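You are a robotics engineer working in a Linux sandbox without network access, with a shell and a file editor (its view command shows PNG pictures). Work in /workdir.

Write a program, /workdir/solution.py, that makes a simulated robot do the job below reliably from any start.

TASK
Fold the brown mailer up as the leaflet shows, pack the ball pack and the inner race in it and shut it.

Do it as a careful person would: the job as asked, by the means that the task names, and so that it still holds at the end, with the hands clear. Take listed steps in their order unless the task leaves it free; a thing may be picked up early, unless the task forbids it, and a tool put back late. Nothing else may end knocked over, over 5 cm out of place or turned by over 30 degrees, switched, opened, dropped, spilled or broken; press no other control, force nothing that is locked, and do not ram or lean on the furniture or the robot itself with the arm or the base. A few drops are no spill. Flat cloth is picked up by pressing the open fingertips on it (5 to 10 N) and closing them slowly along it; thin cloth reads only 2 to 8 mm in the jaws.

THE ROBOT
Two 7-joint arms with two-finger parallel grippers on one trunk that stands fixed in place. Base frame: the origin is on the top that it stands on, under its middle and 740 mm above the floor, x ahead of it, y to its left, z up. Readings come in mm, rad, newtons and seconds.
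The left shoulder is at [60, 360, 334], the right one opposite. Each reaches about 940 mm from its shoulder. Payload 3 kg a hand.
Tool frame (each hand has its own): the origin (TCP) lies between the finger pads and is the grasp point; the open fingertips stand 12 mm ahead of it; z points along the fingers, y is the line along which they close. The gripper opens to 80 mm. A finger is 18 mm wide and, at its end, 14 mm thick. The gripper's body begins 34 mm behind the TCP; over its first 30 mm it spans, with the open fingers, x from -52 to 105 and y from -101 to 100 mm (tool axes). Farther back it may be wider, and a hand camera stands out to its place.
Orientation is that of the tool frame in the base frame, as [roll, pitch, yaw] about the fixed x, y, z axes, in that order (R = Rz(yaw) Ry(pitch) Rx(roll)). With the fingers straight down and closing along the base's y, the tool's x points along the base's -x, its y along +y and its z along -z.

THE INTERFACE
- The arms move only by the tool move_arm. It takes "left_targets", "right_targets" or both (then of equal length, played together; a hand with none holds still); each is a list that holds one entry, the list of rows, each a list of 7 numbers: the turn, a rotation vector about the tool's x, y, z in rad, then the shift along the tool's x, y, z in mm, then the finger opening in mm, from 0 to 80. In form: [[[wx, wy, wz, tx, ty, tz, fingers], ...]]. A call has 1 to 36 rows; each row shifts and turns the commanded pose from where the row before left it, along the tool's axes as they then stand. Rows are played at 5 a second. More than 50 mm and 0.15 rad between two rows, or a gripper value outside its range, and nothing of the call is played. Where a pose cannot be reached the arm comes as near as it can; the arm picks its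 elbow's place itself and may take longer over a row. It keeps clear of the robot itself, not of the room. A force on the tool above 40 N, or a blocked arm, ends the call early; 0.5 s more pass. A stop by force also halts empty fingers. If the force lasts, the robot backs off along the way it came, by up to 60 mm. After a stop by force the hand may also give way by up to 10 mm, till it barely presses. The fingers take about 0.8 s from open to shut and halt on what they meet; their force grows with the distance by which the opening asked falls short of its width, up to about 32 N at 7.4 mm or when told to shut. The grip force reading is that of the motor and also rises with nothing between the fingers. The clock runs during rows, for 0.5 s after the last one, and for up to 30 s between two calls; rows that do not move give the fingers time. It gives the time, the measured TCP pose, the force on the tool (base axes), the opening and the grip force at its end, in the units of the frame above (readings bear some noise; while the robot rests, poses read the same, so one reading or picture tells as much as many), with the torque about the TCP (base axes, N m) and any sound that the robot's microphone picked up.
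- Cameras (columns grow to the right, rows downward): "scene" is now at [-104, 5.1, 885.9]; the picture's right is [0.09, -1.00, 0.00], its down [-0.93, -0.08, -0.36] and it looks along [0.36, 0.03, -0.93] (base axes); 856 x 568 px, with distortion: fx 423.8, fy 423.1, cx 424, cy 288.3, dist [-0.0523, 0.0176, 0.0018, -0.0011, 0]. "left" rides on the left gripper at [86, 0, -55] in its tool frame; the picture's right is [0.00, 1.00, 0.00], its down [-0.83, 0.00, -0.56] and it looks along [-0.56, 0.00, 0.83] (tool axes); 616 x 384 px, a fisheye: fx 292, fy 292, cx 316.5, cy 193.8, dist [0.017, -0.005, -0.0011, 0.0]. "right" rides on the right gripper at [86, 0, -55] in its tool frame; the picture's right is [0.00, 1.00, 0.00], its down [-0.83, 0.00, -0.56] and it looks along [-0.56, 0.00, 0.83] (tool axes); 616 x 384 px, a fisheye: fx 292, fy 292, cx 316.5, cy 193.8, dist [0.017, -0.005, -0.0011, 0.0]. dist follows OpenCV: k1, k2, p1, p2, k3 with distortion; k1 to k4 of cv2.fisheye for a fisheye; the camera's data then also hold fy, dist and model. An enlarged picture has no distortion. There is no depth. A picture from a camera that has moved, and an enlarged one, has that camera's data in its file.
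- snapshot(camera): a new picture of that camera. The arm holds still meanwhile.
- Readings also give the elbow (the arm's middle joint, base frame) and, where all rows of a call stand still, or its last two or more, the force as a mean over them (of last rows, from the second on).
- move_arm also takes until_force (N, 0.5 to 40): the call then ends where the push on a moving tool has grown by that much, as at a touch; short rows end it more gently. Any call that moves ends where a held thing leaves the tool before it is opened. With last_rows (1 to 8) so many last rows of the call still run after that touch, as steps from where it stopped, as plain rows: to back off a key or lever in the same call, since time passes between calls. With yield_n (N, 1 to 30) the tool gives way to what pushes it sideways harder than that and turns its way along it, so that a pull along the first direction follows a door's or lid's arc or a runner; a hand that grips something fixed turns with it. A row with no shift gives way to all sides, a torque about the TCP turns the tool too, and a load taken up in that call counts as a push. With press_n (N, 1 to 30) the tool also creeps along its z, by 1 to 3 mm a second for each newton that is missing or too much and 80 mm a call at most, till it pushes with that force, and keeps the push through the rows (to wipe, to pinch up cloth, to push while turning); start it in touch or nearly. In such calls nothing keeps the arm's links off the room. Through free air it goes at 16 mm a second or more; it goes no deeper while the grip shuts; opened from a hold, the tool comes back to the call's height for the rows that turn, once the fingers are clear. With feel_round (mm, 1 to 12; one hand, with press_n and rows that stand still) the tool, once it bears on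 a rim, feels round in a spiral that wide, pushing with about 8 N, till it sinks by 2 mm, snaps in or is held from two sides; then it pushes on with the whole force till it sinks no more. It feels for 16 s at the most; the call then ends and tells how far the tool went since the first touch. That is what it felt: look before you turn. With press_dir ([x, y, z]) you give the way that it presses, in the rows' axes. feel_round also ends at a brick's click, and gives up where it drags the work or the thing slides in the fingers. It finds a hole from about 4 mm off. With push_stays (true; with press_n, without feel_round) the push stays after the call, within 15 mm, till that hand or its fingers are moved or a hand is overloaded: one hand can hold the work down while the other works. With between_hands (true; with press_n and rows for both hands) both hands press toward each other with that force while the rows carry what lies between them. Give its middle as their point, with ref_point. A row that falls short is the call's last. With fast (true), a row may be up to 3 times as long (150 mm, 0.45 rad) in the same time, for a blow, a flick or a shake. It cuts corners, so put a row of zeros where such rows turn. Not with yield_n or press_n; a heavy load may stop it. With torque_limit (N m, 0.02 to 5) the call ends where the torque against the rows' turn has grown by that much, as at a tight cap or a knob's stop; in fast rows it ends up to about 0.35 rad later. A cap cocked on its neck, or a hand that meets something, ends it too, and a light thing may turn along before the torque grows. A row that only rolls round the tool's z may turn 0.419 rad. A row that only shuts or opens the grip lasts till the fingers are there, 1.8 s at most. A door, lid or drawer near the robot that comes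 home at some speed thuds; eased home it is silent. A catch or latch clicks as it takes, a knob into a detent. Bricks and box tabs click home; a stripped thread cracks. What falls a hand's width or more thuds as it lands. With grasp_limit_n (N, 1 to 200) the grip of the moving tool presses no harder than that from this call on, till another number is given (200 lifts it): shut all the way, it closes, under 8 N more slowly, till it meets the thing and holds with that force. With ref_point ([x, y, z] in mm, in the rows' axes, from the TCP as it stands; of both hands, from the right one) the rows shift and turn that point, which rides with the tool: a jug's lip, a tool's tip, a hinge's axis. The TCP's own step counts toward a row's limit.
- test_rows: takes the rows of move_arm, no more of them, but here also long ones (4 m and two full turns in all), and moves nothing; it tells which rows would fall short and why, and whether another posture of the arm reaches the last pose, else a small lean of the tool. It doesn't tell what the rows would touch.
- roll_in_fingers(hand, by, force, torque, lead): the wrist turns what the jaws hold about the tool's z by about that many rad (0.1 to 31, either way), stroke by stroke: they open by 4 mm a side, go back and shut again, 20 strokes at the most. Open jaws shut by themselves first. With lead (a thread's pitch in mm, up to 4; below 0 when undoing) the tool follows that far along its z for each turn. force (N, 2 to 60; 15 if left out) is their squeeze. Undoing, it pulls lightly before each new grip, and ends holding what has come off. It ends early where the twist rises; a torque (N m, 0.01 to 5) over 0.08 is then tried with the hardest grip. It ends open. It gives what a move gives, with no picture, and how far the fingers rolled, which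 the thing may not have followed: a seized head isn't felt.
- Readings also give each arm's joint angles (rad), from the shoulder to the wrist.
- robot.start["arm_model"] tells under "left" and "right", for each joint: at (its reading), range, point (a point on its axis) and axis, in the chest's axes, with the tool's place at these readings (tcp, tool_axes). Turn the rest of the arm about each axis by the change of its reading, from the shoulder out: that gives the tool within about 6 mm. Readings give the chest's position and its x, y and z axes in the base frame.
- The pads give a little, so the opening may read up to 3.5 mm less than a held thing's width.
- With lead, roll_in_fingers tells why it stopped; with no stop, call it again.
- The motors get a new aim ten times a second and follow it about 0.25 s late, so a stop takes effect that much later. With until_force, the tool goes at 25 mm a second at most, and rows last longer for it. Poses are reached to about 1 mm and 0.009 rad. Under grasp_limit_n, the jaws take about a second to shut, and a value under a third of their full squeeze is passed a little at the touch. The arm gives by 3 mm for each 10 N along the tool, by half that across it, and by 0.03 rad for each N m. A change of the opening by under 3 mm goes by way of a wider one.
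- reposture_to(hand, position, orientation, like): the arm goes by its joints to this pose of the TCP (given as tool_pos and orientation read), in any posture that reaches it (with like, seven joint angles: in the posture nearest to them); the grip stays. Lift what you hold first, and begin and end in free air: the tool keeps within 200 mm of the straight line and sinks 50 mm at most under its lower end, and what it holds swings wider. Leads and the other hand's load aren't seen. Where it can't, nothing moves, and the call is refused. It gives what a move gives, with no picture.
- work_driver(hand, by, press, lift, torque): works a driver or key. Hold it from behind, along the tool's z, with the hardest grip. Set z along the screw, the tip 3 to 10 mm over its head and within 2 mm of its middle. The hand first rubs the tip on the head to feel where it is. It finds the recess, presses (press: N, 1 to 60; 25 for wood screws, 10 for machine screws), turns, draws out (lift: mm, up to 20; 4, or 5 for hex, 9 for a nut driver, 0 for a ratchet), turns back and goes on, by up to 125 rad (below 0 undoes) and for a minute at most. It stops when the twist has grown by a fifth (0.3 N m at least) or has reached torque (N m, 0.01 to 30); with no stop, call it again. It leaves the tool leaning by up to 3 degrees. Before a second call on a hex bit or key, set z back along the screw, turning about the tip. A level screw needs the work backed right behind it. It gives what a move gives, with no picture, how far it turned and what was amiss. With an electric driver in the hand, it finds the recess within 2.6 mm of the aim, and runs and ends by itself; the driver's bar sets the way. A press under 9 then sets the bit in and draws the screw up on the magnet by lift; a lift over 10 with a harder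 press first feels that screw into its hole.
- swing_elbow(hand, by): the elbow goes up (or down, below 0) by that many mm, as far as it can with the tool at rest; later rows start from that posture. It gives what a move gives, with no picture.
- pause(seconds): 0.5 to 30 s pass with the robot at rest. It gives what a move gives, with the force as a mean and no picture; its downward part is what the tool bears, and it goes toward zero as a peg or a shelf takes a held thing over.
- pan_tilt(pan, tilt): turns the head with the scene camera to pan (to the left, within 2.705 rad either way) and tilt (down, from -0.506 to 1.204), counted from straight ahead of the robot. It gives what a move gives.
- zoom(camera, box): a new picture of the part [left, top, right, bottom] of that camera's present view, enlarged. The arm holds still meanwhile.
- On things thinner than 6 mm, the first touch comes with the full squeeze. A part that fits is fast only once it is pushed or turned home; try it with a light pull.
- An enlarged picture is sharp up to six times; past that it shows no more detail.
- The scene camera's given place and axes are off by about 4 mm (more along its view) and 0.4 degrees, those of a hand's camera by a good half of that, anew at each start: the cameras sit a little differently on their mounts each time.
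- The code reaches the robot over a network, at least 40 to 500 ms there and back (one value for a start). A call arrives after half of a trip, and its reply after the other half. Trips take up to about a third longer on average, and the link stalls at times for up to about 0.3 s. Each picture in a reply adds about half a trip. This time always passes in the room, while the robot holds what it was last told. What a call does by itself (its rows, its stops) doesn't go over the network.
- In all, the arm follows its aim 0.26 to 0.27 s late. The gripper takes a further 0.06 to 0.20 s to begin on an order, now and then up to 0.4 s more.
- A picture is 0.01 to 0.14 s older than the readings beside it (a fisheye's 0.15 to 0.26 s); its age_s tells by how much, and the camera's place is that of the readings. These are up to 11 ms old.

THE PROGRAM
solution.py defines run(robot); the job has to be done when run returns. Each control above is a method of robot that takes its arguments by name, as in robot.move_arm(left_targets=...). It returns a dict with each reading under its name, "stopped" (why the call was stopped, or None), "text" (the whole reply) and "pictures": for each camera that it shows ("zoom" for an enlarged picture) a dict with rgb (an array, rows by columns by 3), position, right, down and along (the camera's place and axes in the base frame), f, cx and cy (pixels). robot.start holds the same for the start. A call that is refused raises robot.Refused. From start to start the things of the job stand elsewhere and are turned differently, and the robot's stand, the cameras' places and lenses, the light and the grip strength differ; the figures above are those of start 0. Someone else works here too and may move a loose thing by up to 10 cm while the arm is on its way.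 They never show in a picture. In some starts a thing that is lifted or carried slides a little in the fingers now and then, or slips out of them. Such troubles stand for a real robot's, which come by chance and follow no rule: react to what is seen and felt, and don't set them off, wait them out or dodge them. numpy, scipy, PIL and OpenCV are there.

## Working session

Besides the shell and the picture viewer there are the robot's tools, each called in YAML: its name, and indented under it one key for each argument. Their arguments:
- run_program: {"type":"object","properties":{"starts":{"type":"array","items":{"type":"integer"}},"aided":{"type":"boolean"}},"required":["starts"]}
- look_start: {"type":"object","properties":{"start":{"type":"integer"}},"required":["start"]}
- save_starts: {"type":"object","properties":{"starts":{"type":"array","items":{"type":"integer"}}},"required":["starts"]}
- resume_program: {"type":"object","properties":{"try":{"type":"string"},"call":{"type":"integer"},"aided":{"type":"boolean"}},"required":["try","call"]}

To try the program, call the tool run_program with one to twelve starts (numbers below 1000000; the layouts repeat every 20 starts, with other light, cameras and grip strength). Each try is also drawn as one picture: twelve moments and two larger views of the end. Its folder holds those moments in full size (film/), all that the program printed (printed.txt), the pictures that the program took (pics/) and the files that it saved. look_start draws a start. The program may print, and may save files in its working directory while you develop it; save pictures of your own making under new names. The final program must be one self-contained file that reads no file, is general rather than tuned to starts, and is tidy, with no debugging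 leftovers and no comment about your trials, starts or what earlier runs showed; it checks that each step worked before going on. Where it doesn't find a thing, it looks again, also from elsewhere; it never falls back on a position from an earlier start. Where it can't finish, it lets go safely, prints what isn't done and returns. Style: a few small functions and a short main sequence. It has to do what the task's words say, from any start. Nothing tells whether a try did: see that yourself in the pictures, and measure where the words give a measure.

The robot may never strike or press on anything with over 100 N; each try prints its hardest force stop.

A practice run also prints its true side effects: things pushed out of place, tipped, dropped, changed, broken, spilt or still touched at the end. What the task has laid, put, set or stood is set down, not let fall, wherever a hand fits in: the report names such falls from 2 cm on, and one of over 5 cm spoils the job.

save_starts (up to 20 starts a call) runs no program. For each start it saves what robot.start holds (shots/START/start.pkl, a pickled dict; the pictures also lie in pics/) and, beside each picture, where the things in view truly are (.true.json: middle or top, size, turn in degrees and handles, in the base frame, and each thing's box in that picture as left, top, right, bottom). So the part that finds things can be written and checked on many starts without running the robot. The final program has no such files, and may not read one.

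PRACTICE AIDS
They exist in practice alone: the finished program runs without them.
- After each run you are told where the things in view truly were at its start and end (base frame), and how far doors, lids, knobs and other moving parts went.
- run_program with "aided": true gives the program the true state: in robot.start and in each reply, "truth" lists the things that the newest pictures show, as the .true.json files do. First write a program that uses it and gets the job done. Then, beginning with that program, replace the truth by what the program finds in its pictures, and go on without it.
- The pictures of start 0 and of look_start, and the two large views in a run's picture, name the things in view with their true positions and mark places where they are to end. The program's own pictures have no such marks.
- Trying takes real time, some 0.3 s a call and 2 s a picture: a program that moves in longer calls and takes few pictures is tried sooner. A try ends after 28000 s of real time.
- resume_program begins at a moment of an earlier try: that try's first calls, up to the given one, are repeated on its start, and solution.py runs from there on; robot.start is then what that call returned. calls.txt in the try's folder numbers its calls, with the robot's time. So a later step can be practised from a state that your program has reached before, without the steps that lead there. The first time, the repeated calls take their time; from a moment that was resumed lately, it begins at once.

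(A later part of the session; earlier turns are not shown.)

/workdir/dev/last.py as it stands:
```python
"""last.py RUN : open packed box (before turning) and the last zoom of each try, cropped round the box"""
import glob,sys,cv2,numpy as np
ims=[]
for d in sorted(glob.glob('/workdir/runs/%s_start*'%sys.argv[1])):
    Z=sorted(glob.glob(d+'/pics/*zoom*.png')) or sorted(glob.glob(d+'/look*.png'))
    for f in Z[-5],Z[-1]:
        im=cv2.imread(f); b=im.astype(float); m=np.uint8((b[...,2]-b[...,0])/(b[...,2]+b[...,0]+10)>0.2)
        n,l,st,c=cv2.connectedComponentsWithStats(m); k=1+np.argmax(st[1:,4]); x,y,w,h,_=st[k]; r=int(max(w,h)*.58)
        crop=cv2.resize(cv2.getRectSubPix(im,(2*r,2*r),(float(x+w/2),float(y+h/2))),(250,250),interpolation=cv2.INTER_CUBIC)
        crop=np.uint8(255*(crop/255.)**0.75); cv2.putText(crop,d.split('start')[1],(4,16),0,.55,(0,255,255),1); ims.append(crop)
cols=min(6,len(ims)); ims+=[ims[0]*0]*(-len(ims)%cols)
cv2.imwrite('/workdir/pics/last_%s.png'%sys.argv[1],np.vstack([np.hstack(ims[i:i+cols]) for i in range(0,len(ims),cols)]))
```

```bash
cd /workdir/dev; sed -n 800,1171p ../solution.py
```

```text
    return (*box.pose(vec(-6, y * hand, z) - axes @ vec(0, -(7 + opening / 2) * hand, 12), axes), opening)


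def roll_side(arms, hand, box):
    """Gets under the flat side flap, stands its outer wall up and rolls its inner wall over the ears."""
    def under(angle):
        spot = vec(0, SIDE, 1.5) + rot(X, angle) @ vec(0, np.interp(angle, [30, 90], [123, 112]), -9)
        return at(*spot[1:], np.interp(angle, [0, 50, 95], [50, 50, 0]), np.interp(angle, [50, 90], [0, 80]))

    at = partial(straddle, hand, box)
    arms.prepare(hand, at(270, 110, 50, 0), at(250, -20, 50, 0), under(0), under(45), under(90), at(50, 80), at(76, 32, 0, 11), at(170, 210))
    arms.go(hand, at(250, -20, 50, 0), at(217, -20, 50, 0), at(217, -14, 50, 0))
    arms.go(hand, *map(under, range(-4, 96, 4)))
    arms.go(hand, at(85, 113), at(70, 105), at(58, 92), at(52, 78), at(50, 64), step=7)


def gather_side(arms, hand, box):
    """Takes a rolled side flap, which may have sprung open, between the fingers and stands it up."""
    def tipped(angle, off=0):
        return at(*(vec(0, SIDE, 1.5) + rot(X, -angle) @ vec(0, 42 - SIDE, 58.5 + off))[1:], angle, 46)

    at = partial(straddle, hand, box)
    arms.prepare(hand, tipped(55, 130), tipped(55), tipped(0), at(76, 32, 0, 11), at(170, 210))
    arms.go(hand, tipped(55, 40), *map(tipped, range(55, -1, -5)), step=20)


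def seat_side(arms, hand, box):
    """Pinches the inner wall to the outer one and presses its tabs into the slots."""
    at = partial(straddle, hand, box)
    arms.go(hand, at(52, 50, 0, 70), at(54, 36, -2, 52), at(57, 26, -4, 36), step=7)
    arms.go(hand, at(66, 26, -4, 23), at(74, 26, -4, 14), at(80, 26, -4, 7), step=2)
    arms.go(hand, *[at(80, 26, -4, 0)] * 4)
    arms.go(hand, at(79, 26, 0, 6.5), at(79, 16, 0, 6.5), step=1)
    arms.fingers(hand, 0)
    arms.fingers(hand, 24)
    arms.go(hand, at(62, 32, 0, 40), at(62, 32, 0, 40), at(62, 130, 0, 40), at(180, 210, 0, 40))


def lock_side(first_move, arms, hand, box):
    """Rolls a side in till both its tabs have clicked."""
    for move in first_move, gather_side:
        if arms.clicks < 2:
            right_back_wall(arms, hand, box)
            move(arms, hand, box)
            seat_side(arms, hand, box)


def from_foot(item):
    """The hand on the item's side, and the item's distance and direction from that arm's foot."""
    hand = LEFT if item.at[1] > 0 else RIGHT
    x, y, _ = item.at - FOOT * (1, hand, 1)
    return hand, np.hypot(x, y), np.degrees(np.arctan2(y, x))


def around(item, axes, above=0):
    """The pose that has the pads on an item's middle and the fingertips clear of the table, or that much higher."""
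    return item.point(0, 0, 9 - 2 * abs(axes[2, 0]) + above - fingertip(axes, -Z)[2]) - axes[:, 2] * (5, 5, 0), axes


def choose_grip(arms, name, item):
    """Azimuth and pitch of the most upright grip that leaves the arm room."""
    def way(azimuth, pitch):
        return [around(item, lean(azimuth, pitch), above) for above in (130, 0)]

    hand, _, direction = from_foot(item)
    tried = []
    for pitch in 12, 25, 40, 55:
        for azimuth in direction + np.arange(-75, 76, 15):
            skew = abs((item.heading - azimuth + 45) % 90 - 45) * (name == PACK)
            if skew < 26:
                tried.append((arms.plan(hand, way(azimuth, pitch), 24)[1] - skew / 3 - abs(azimuth) / 20, azimuth, pitch))
        if max(tried)[0] > 8:
            break
    for _, *grip in sorted(tried, reverse=True)[:8]:
        if arms.reaches(hand, way(*grip)):
            return grip
    raise Failed(f"the {name} is out of reach")


def carry(arms, eyes, name, axes, way, later=()):
    """Grips an item and sets it down at the end of a way."""
    item = eyes.items[name]
    hand = from_foot(item)[0]
    arms.prepare(hand, around(item, axes, 130), around(item, axes), *way, *later)
    for above in 80, 25:
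        arms.go(hand, *[(*around(item, axes, above), 80)] * 3, step=25)
        item = eyes.item_below(hand, name)
    arms.go(hand, around(item, axes, 25))
    if arms.go(hand, around(item, axes), step=5, until_force=8):
        raise Failed("something is under the fingers")
    width = arms.fingers(hand, 0)
    if not 30 < width < 70:
        raise Failed(f"the {name} is not in the fingers")
    arms.holding.add(hand)
    arms.go(hand, around(item, axes, 14), *way[:-1], step=25, jolts=0.5)
    arms.go(hand, way[-1], step=3, jolts=0.5)
    arms.holding.discard(hand)
    arms.fingers(hand, width + 7)
    eyes.items[name] = Place(*way[-1][0][:2], 0)


def park(arms, eyes, name, azimuth, pitch, y):
    """Takes an item round the arm's foot and sets it down near the table's edge, y to the side, where a steeper hand can take it."""
    hand, distance, direction = from_foot(eyes.items[name])
    _, far, goal = from_foot(Place(min(arms.edge - 40, 345), y * hand, 0))
    stops = [(np.clip(distance, 165, far), k, 14) for k in (0.75, 0.5, 0.25, 0)] + [(far, 0, 12), (far, 0, 0.5)]
    way = []
    for radius, k, above in stops:
        spot = FOOT * (1, hand, 1) + radius * rot(Z, goal + k * (direction - goal))[:, 0]
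        way.append(around(Place(*spot[:2], 0), lean(goal + k * (azimuth - goal), pitch), above))
    carry(arms, eyes, name, lean(azimuth, pitch), way)
    arms.go(hand, (*arms.aim[hand], 80), *[arms.shifted(hand, 0, 0, z) for z in (0, 0, 50)], arms.shifted(hand, 60, -20 * hand, 150))
    arms.rest(hand)


def lay_in(arms, eyes, name, azimuth, pitch, y):
    """Carries an item low over the table to the box, lifts it over the side wall and sets it down at y."""
    box, hand = eyes.box, from_foot(eyes.items[name])[0]
    way = [box.pose((10, 195 * hand, 48), lean(0, 8))]
    way += [box.pose((-15, *spot), DOWN) for spot in ((150 * hand, 113), (y, 113), (y, 47), (y, 37))]
    out = box.pose((-15, y, 120), DOWN), *way_out(box, hand, way[-1][1])
    carry(arms, eyes, name, lean(azimuth, pitch), way, out)
    arms.go(hand, *out)
    arms.rest(hand)


def on_lid(box, angle, along, out, turn):
    """A point of the lid, closed by angle, and the axes of a hand that closes across the lid's crease, turned forward by turn."""
    return box.pose(vec(FRONT, 0, HEIGHT) + rot(Y, -angle) @ vec(out, 0, along), rot(Y, -turn) @ lean(-90, 0))


def crease_tuck(arms, hand, box):
    """Grips the upright tuck and bends it forward."""
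    way = [on_lid(box, 0, LID + 48 * np.cos(a), -48 * np.sin(a), np.degrees(a)) for a in np.radians(np.linspace(0, 88, 15))]
    p, axes = way[0]
    arms.prepare(hand, (p + 70 * Z, axes), *way[::7], on_lid(box, 0, LID + 10, -110, 88))
    arms.go(hand, (p + 40 * Z, axes, 50), (p, axes))
    if not 1 < arms.fingers(hand, 0) < 6:
        raise Failed("the tuck is not in the fingers")
    arms.holding.add(hand)
    arms.go(hand, *way, *way[-1:] * 3)
    arms.holding.discard(hand)
    arms.go(hand, *way[-2:6:-1])
    arms.fingers(hand, 40)
    arms.go(hand, arms.shifted(hand, -60 * arms.aim[hand][1][:, 2]))
    arms.rest(hand)


def shut_lid(arms, hand, box, start):
    """Takes the tuck's crease between the fingers, leads the tuck in behind the front wall, pushes the lid home and squares the wall."""
    def at(angle, along, out, opening, turn=None):
        """Puts the inner edge of the rear fingertip there."""
        p, axes = on_lid(box, angle, along, out, angle if turn is None else turn)
        return p - axes @ vec(0, opening / 2, 12), axes, opening

    wedge = [at(start, LID + 2 + 43 * np.cos(a), 60 - 43 * np.sin(a), 46) for a in np.radians(np.linspace(10, 90, 11))]
    wedge += [at(start, 103, 13, 42), at(start, 97, 7, 36), at(start, 96, 1.5, 30)]
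    swing = [at(angle, 96, 1.5, 30) for angle in np.linspace(start, 64, 17)]
    home = [at(64 + k / 2, 96, 1.5, 30, 64 - 4 * k) for k in range(1, 17)] + [at(angle, 96, 1.5, 30, 0) for angle in range(74, 93)]
    square = [at(92, 96, 1.5, 38, turn) for turn in range(0, 26, 5)] + [at(92, 96, out, 38, 25) for out in (0.5, -0.5, -1.5, -2.5)]
    square += [at(92, 96, -2.5, opening, 25) for opening in (34, 30, 26, 22, 18, 14, 10, 10, 10, 10, 14, 18, 22, 26, 30)]
    arms.prepare(hand, at(start, 215, 52, 46), wedge[-1], swing[8], swing[-1], home[-1])
    arms.go(hand, at(start, 170, 52, 46))
    for way in wedge, swing, home, square:
        arms.go(hand, *way, step=7)
    arms.go(hand, arms.shifted(hand, 0, 0, 20), step=3)
    arms.go(hand, arms.shifted(hand, 0, 0, 170))
    arms.rest(hand)


def back_off(arms, hand):
    """Opens a hand that is down at the work and takes it up and away."""
    if arms.pose(hand)[0][2] < 280:
        let_go(arms, hand)
        p, axes = arms.shifted(hand, -70 * arms.aim[hand][1][:, 2])
        arms.go(hand, (p, axes), (vec(max(p[0], 270), p[1], max(p[2], 290 if abs(p[1]) < 200 else 180)), axes))


def set_down(arms, hand):
    if arms.opening[hand] == 0 and arms.read(hand, "finger_gap") > 25:
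        arms.touch_down(hand, arms.pose(hand)[0][2] - 10, 4)


def withdraw(arms):
    """Sets down what is held, lets go and brings the hands to rest."""
    for hand in sorted(NAME, key=lambda h: h in arms.holding):
        for move in set_down, back_off, Arms.rest:
            with suppress(Failed, arms.robot.Refused):
                move(arms, hand)


# ---- The steps ----
# Each looks first. It returns True where nothing is left to do and False where it can do nothing.
# Else it acts, and is called again to check the outcome.


def survey(arms, eyes):
    arms.rest(LEFT, RIGHT)
    eyes.survey()
    return True


def item_aside(arms, eyes, name):
    item = eyes.item(name)
    if abs(item.at[1]) > 325:
        return True
    park(arms, eyes, name, *choose_grip(arms, name, item), 345)


def front_wall_up(arms, eyes):
    """Walks the flat blank forward till its front wall juts out over the table's edge, and raises that."""
    box = eyes.card({}, {"front": 53})
    if eyes.seen.get("front", 0) > 35:
        return True
    askew, short = box.turned(180).heading, arms.edge - 130 - box.point(68, 0, 0)[0]
    beyond = np.clip((np.degrees(short / 99) - abs(askew)) / 2, 0, 24)
    if short < 18 and abs(askew) < 9:
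        raise_front_wall(arms, box)
    else:
        nudge(arms, box, LEFT if askew > 0 else RIGHT, abs(askew) + (beyond if beyond > 5 else 2 * beyond))


def blank_round(arms, eyes):
    """Turns the blank round by its front wall, so that the lid juts out in turn."""
    box, x = eyes.card(), arms.edge - 80
    if abs(box.heading) < 12:
        return True
    end = np.interp(arms.edge, [350, 400, 450], [265, 294, 320])
    goals = Place(x, 0, 170), Place(x, -30, 135), Place(x, -70, 90), Place(x - 10, -30, 45), Place(end, 0, 12), Place(end, 285 - 0.8 * end, 0)
    move_box(arms, eyes, RIGHT, 42, -10, *[goal for goal in goals if goal.heading < box.heading % 360])


def back_wall_up(arms, eyes):
    box = eyes.card({"back": 5}, {"back": 45}, {"back": 90, ("back ear", LEFT): -35, ("back ear", RIGHT): -35})
    if eyes.seen["back"] > 82:
        return True
    raise_back_wall(arms, box)


def home(arms, y=0):
    """Where the box is left between the steps."""
    return Place(min(arms.edge - 52, 335), y, 0)


def astray(box, goal):
    return np.linalg.norm(box.at - goal.point(12, 0, 0)) > 22 or abs(box.heading - goal.heading) > 8


def at_side(arms, eyes, hand, offset, tilt, work):
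    """One hand holds the box by its front wall, with a side over the table's edge, while the other works there."""
    station = Place(arms.edge - 48, np.interp(arms.edge, [350, 400], [-15, 5]) * hand, -28 * hand)
    grip_front_wall(arms, eyes, -hand, offset, tilt, station, home(arms))
    slide(arms, eyes, -hand, station)
    try:
        work(arms, hand, station)
    except (Failed, arms.robot.Refused) as trouble:
        print(f"{NAME[hand]} hand: {trouble}")
        back_off(arms, hand)
    arms.rest(hand)
    leave_at(arms, eyes, -hand, home(arms))


def ears_in(arms, eyes, hand):
    front, back = ("front ear", hand), ("back ear", hand)
    eyes.card(*[{front: a, back: b} for a in (84, 0) for b in (84, -35, -75)], side=hand)
    if min(eyes.folds[front], eyes.folds[back]) > 0:
        return True
    eyes.card()
    at_side(arms, eyes, hand, 25, 10, fold_ears)


def side_locked(arms, eyes, hand):
    outer, top, inner = ("outer", hand), ("top", hand), ("inner", hand)
    eyes.card({outer: 0, top: 0, inner: 0}, {outer: 45, top: 0, inner: 0}, {outer: 51, top: 38, inner: 65},
              {outer: 90, top: 82, inner: 98, "front": 88})
    if eyes.folds[outer] < 90:
        arms.clicks = 0
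    if arms.clicks >= 2:
        return True
    if astray(eyes.box, home(arms)):
        move_box(arms, eyes, -hand, 25, 10, home(arms))
    else:
        at_side(arms, eyes, hand, 64, -10, partial(lock_side, gather_side if eyes.folds[top] else roll_side))


def item_in(arms, eyes, name):
    box, item = eyes.card(), eyes.item(name)
    x, y, _ = box.local(item.at)
    if abs(x) < FRONT and abs(y) < SIDE:
        eyes.free_side = RIGHT if y > 0 else LEFT
        return True
    hand = from_foot(item)[0]
    clear_of_item = home(arms, -hand * np.clip(230 - abs(item.at[1]), 0, 130))
    if astray(box, clear_of_item):
        return move_box(arms, eyes, hand, 25, 10, clear_of_item)
    azimuth, pitch = choose_grip(arms, name, item)
    if pitch > 25:
        park(arms, eyes, name, azimuth, pitch, 250)
    else:
        lay_in(arms, eyes, name, azimuth, pitch, 27 * eyes.free_side)


def wing_in(arms, eyes, hand):
    eyes.card({("wing", hand): 0}, {("wing", hand): 93})
    if eyes.seen["wing", hand] > 82:
        return True
    at_side(arms, eyes, hand, 8, -10, fold_wing)


def box_sideways(arms, eyes):
    if abs(eyes.card().heading - 115) < 12:
        return True
    move_box(arms, eyes, RIGHT, 8, -10, Place(min(arms.edge - 55, 320), 0, 115))


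def tuck_creased(arms, eyes):
    box = eyes.card({"tuck": 0}, {"tuck": 40})
    if eyes.seen["tuck"] > 22:
        return True
    crease_tuck(arms, RIGHT, box)


def lid_shut(arms, eyes):
    box = eyes.card({"lid": 0, "tuck": 35}, {"lid": 50, "tuck": 65}, {"lid": 90, "tuck": 88})
    lid = eyes.seen["lid"] if eyes.folds["lid"] else 0
    if lid > 85:
        return True
    if 25 < lid < 60:  # the fingers would push the box away
        return False
    shut_lid(arms, RIGHT, box, np.clip(lid, 0, 60))


STEPS = [("find the mailer", survey),
         ("move the inner race aside", item_aside, RACE),
         ("move the ball pack aside", item_aside, PACK),
         ("raise the front wall", front_wall_up),
         ("turn the blank round", blank_round),
         ("raise the back wall", back_wall_up),
         ("fold the left ears in", ears_in, LEFT),
         ("fold the right ears in", ears_in, RIGHT),
         ("lock the left side wall", side_locked, LEFT),
         ("lock the right side wall", side_locked, RIGHT),
         ("pack the inner race", item_in, RACE),
         ("pack the ball pack", item_in, PACK),
         ("fold the right wing", wing_in, RIGHT),
         ("fold the left wing", wing_in, LEFT),
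         ("turn the box", box_sideways),
         ("crease the tuck", tuck_creased),
         ("shut the lid", lid_shut)]


def achieve(arms, eyes, what, step, *arguments):
    """Calls a step till it finds nothing left to do. Returns whether it came to that."""
    for _ in range(10):
        try:
            done = step(arms, eyes, *arguments)
            if done is not None:
                return done
        except (Failed, arms.robot.Refused) as trouble:
            print(f"{what}: {trouble}")
            withdraw(arms)
    return False


def run(robot):
    arms = Arms(robot)
    eyes = Eyes(arms)
    for done, step in enumerate(STEPS):
        if not achieve(arms, eyes, *step):
            print("Not done:", "; ".join(what for what, *_ in STEPS[done:]))
            return
    print("The mailer is folded, packed and shut.")
```

```bash
cd /workdir/dev; sed -i 's/for f in Z\[-5\],Z\[-1\]/for f in Z[-6],Z[-1]/' last.py; python last.py 064; ls ../runs/064_start120/film
```

```text
00_0s.png
01_29s.png
02_69s.png
03_92s.png
04_144s.png
05_209s.png
06_291s.png
07_409s.png
08_563s.png
09_660s.png
10_773s.png
11_866s.png
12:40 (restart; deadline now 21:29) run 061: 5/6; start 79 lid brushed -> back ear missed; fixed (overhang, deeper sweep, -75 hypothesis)
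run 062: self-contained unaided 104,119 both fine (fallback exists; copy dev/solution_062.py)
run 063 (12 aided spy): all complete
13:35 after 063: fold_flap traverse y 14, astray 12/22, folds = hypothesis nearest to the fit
```

View /workdir/pics/last_064.png

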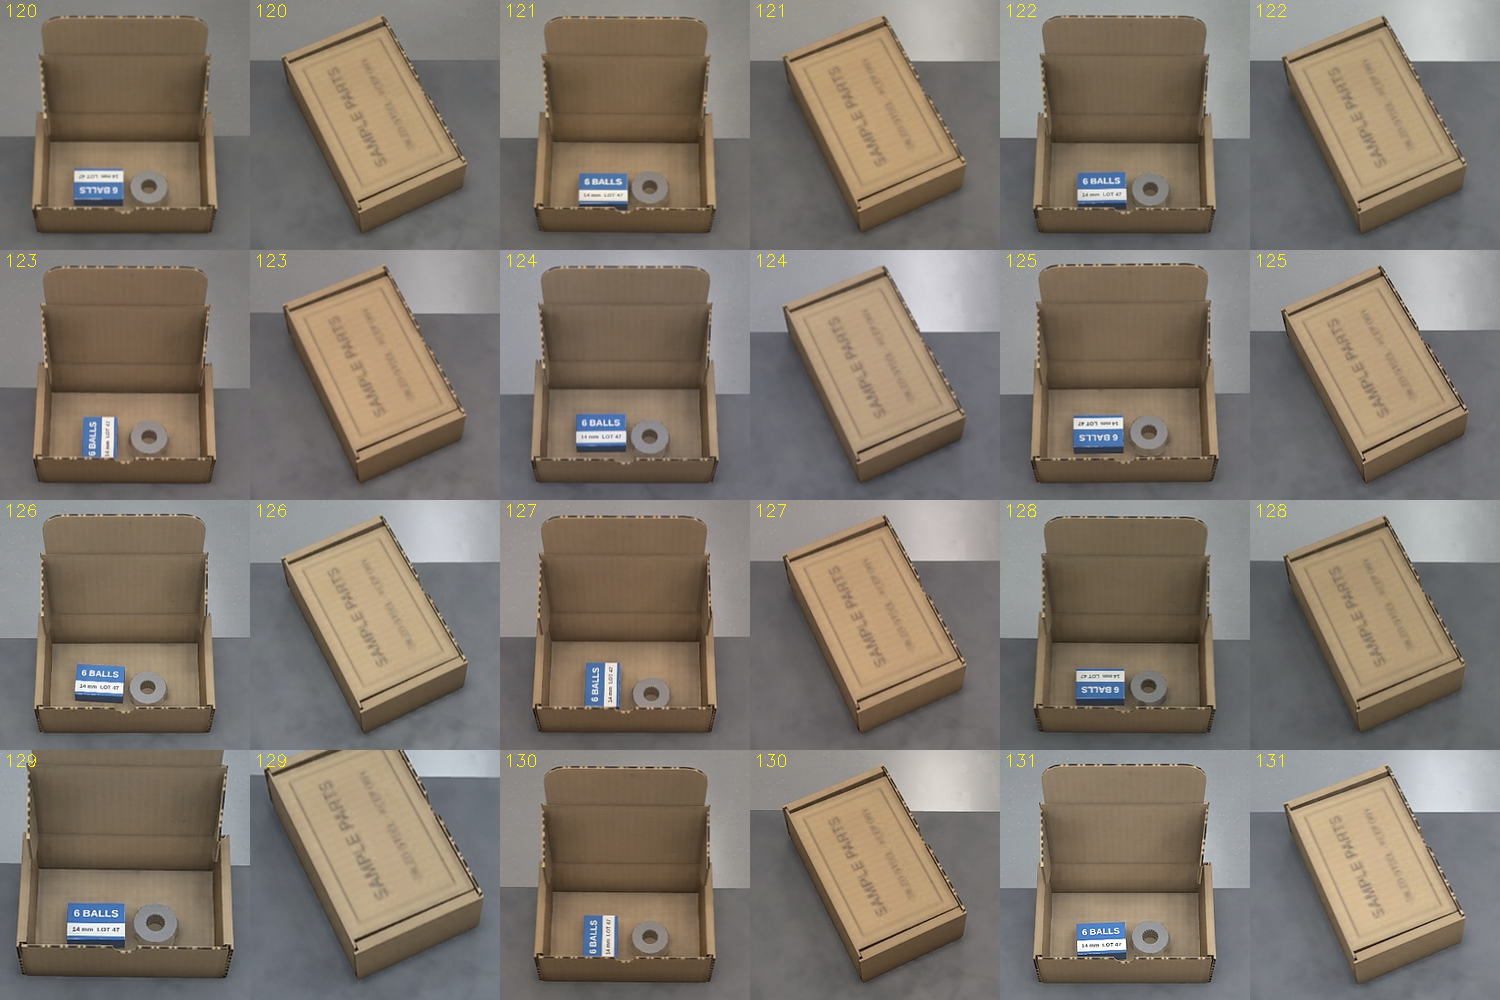

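View /workdir/runs/064_start125/film.png

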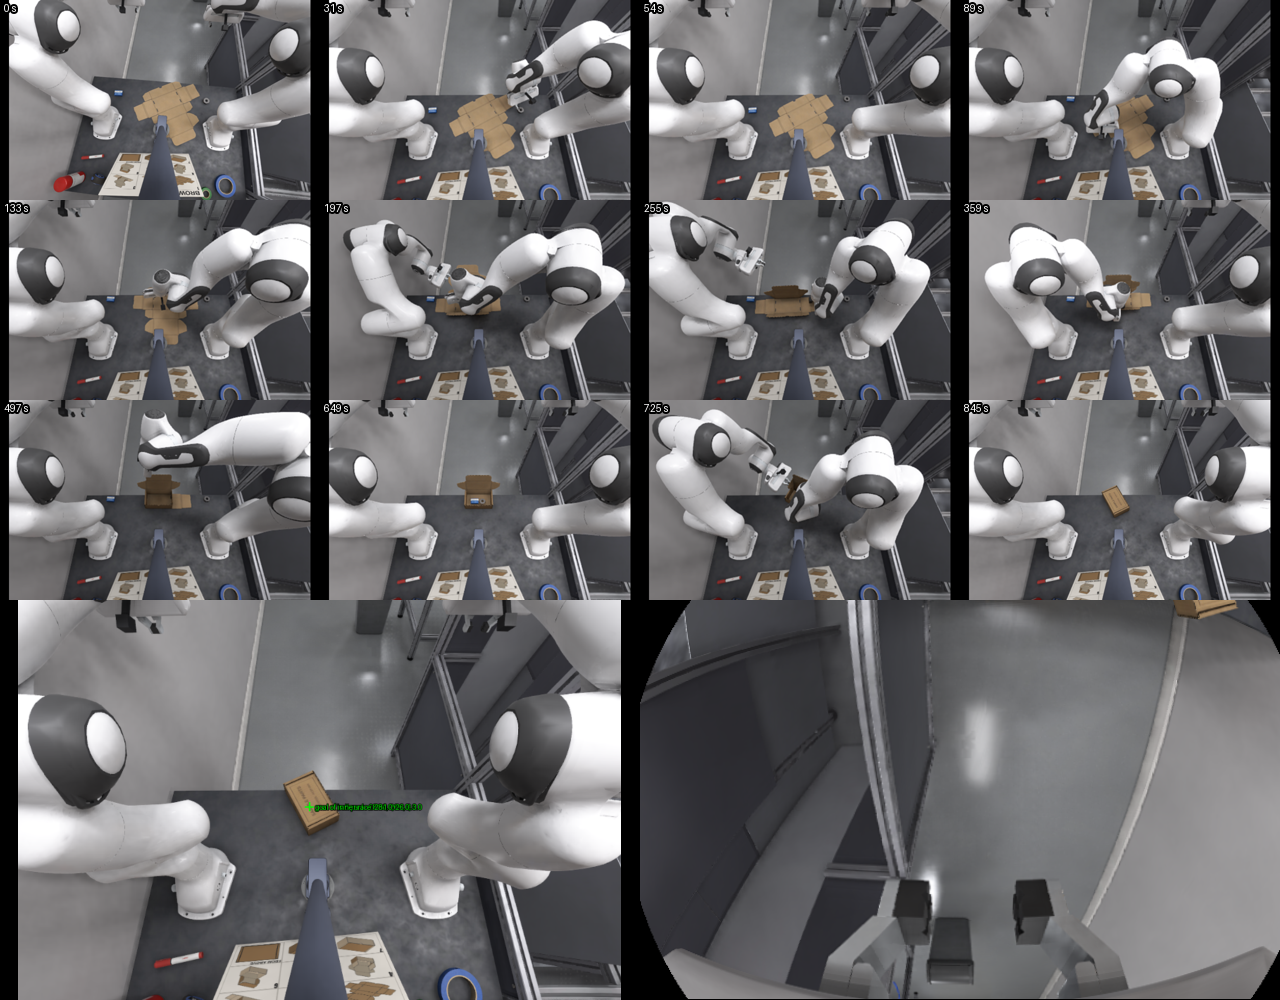

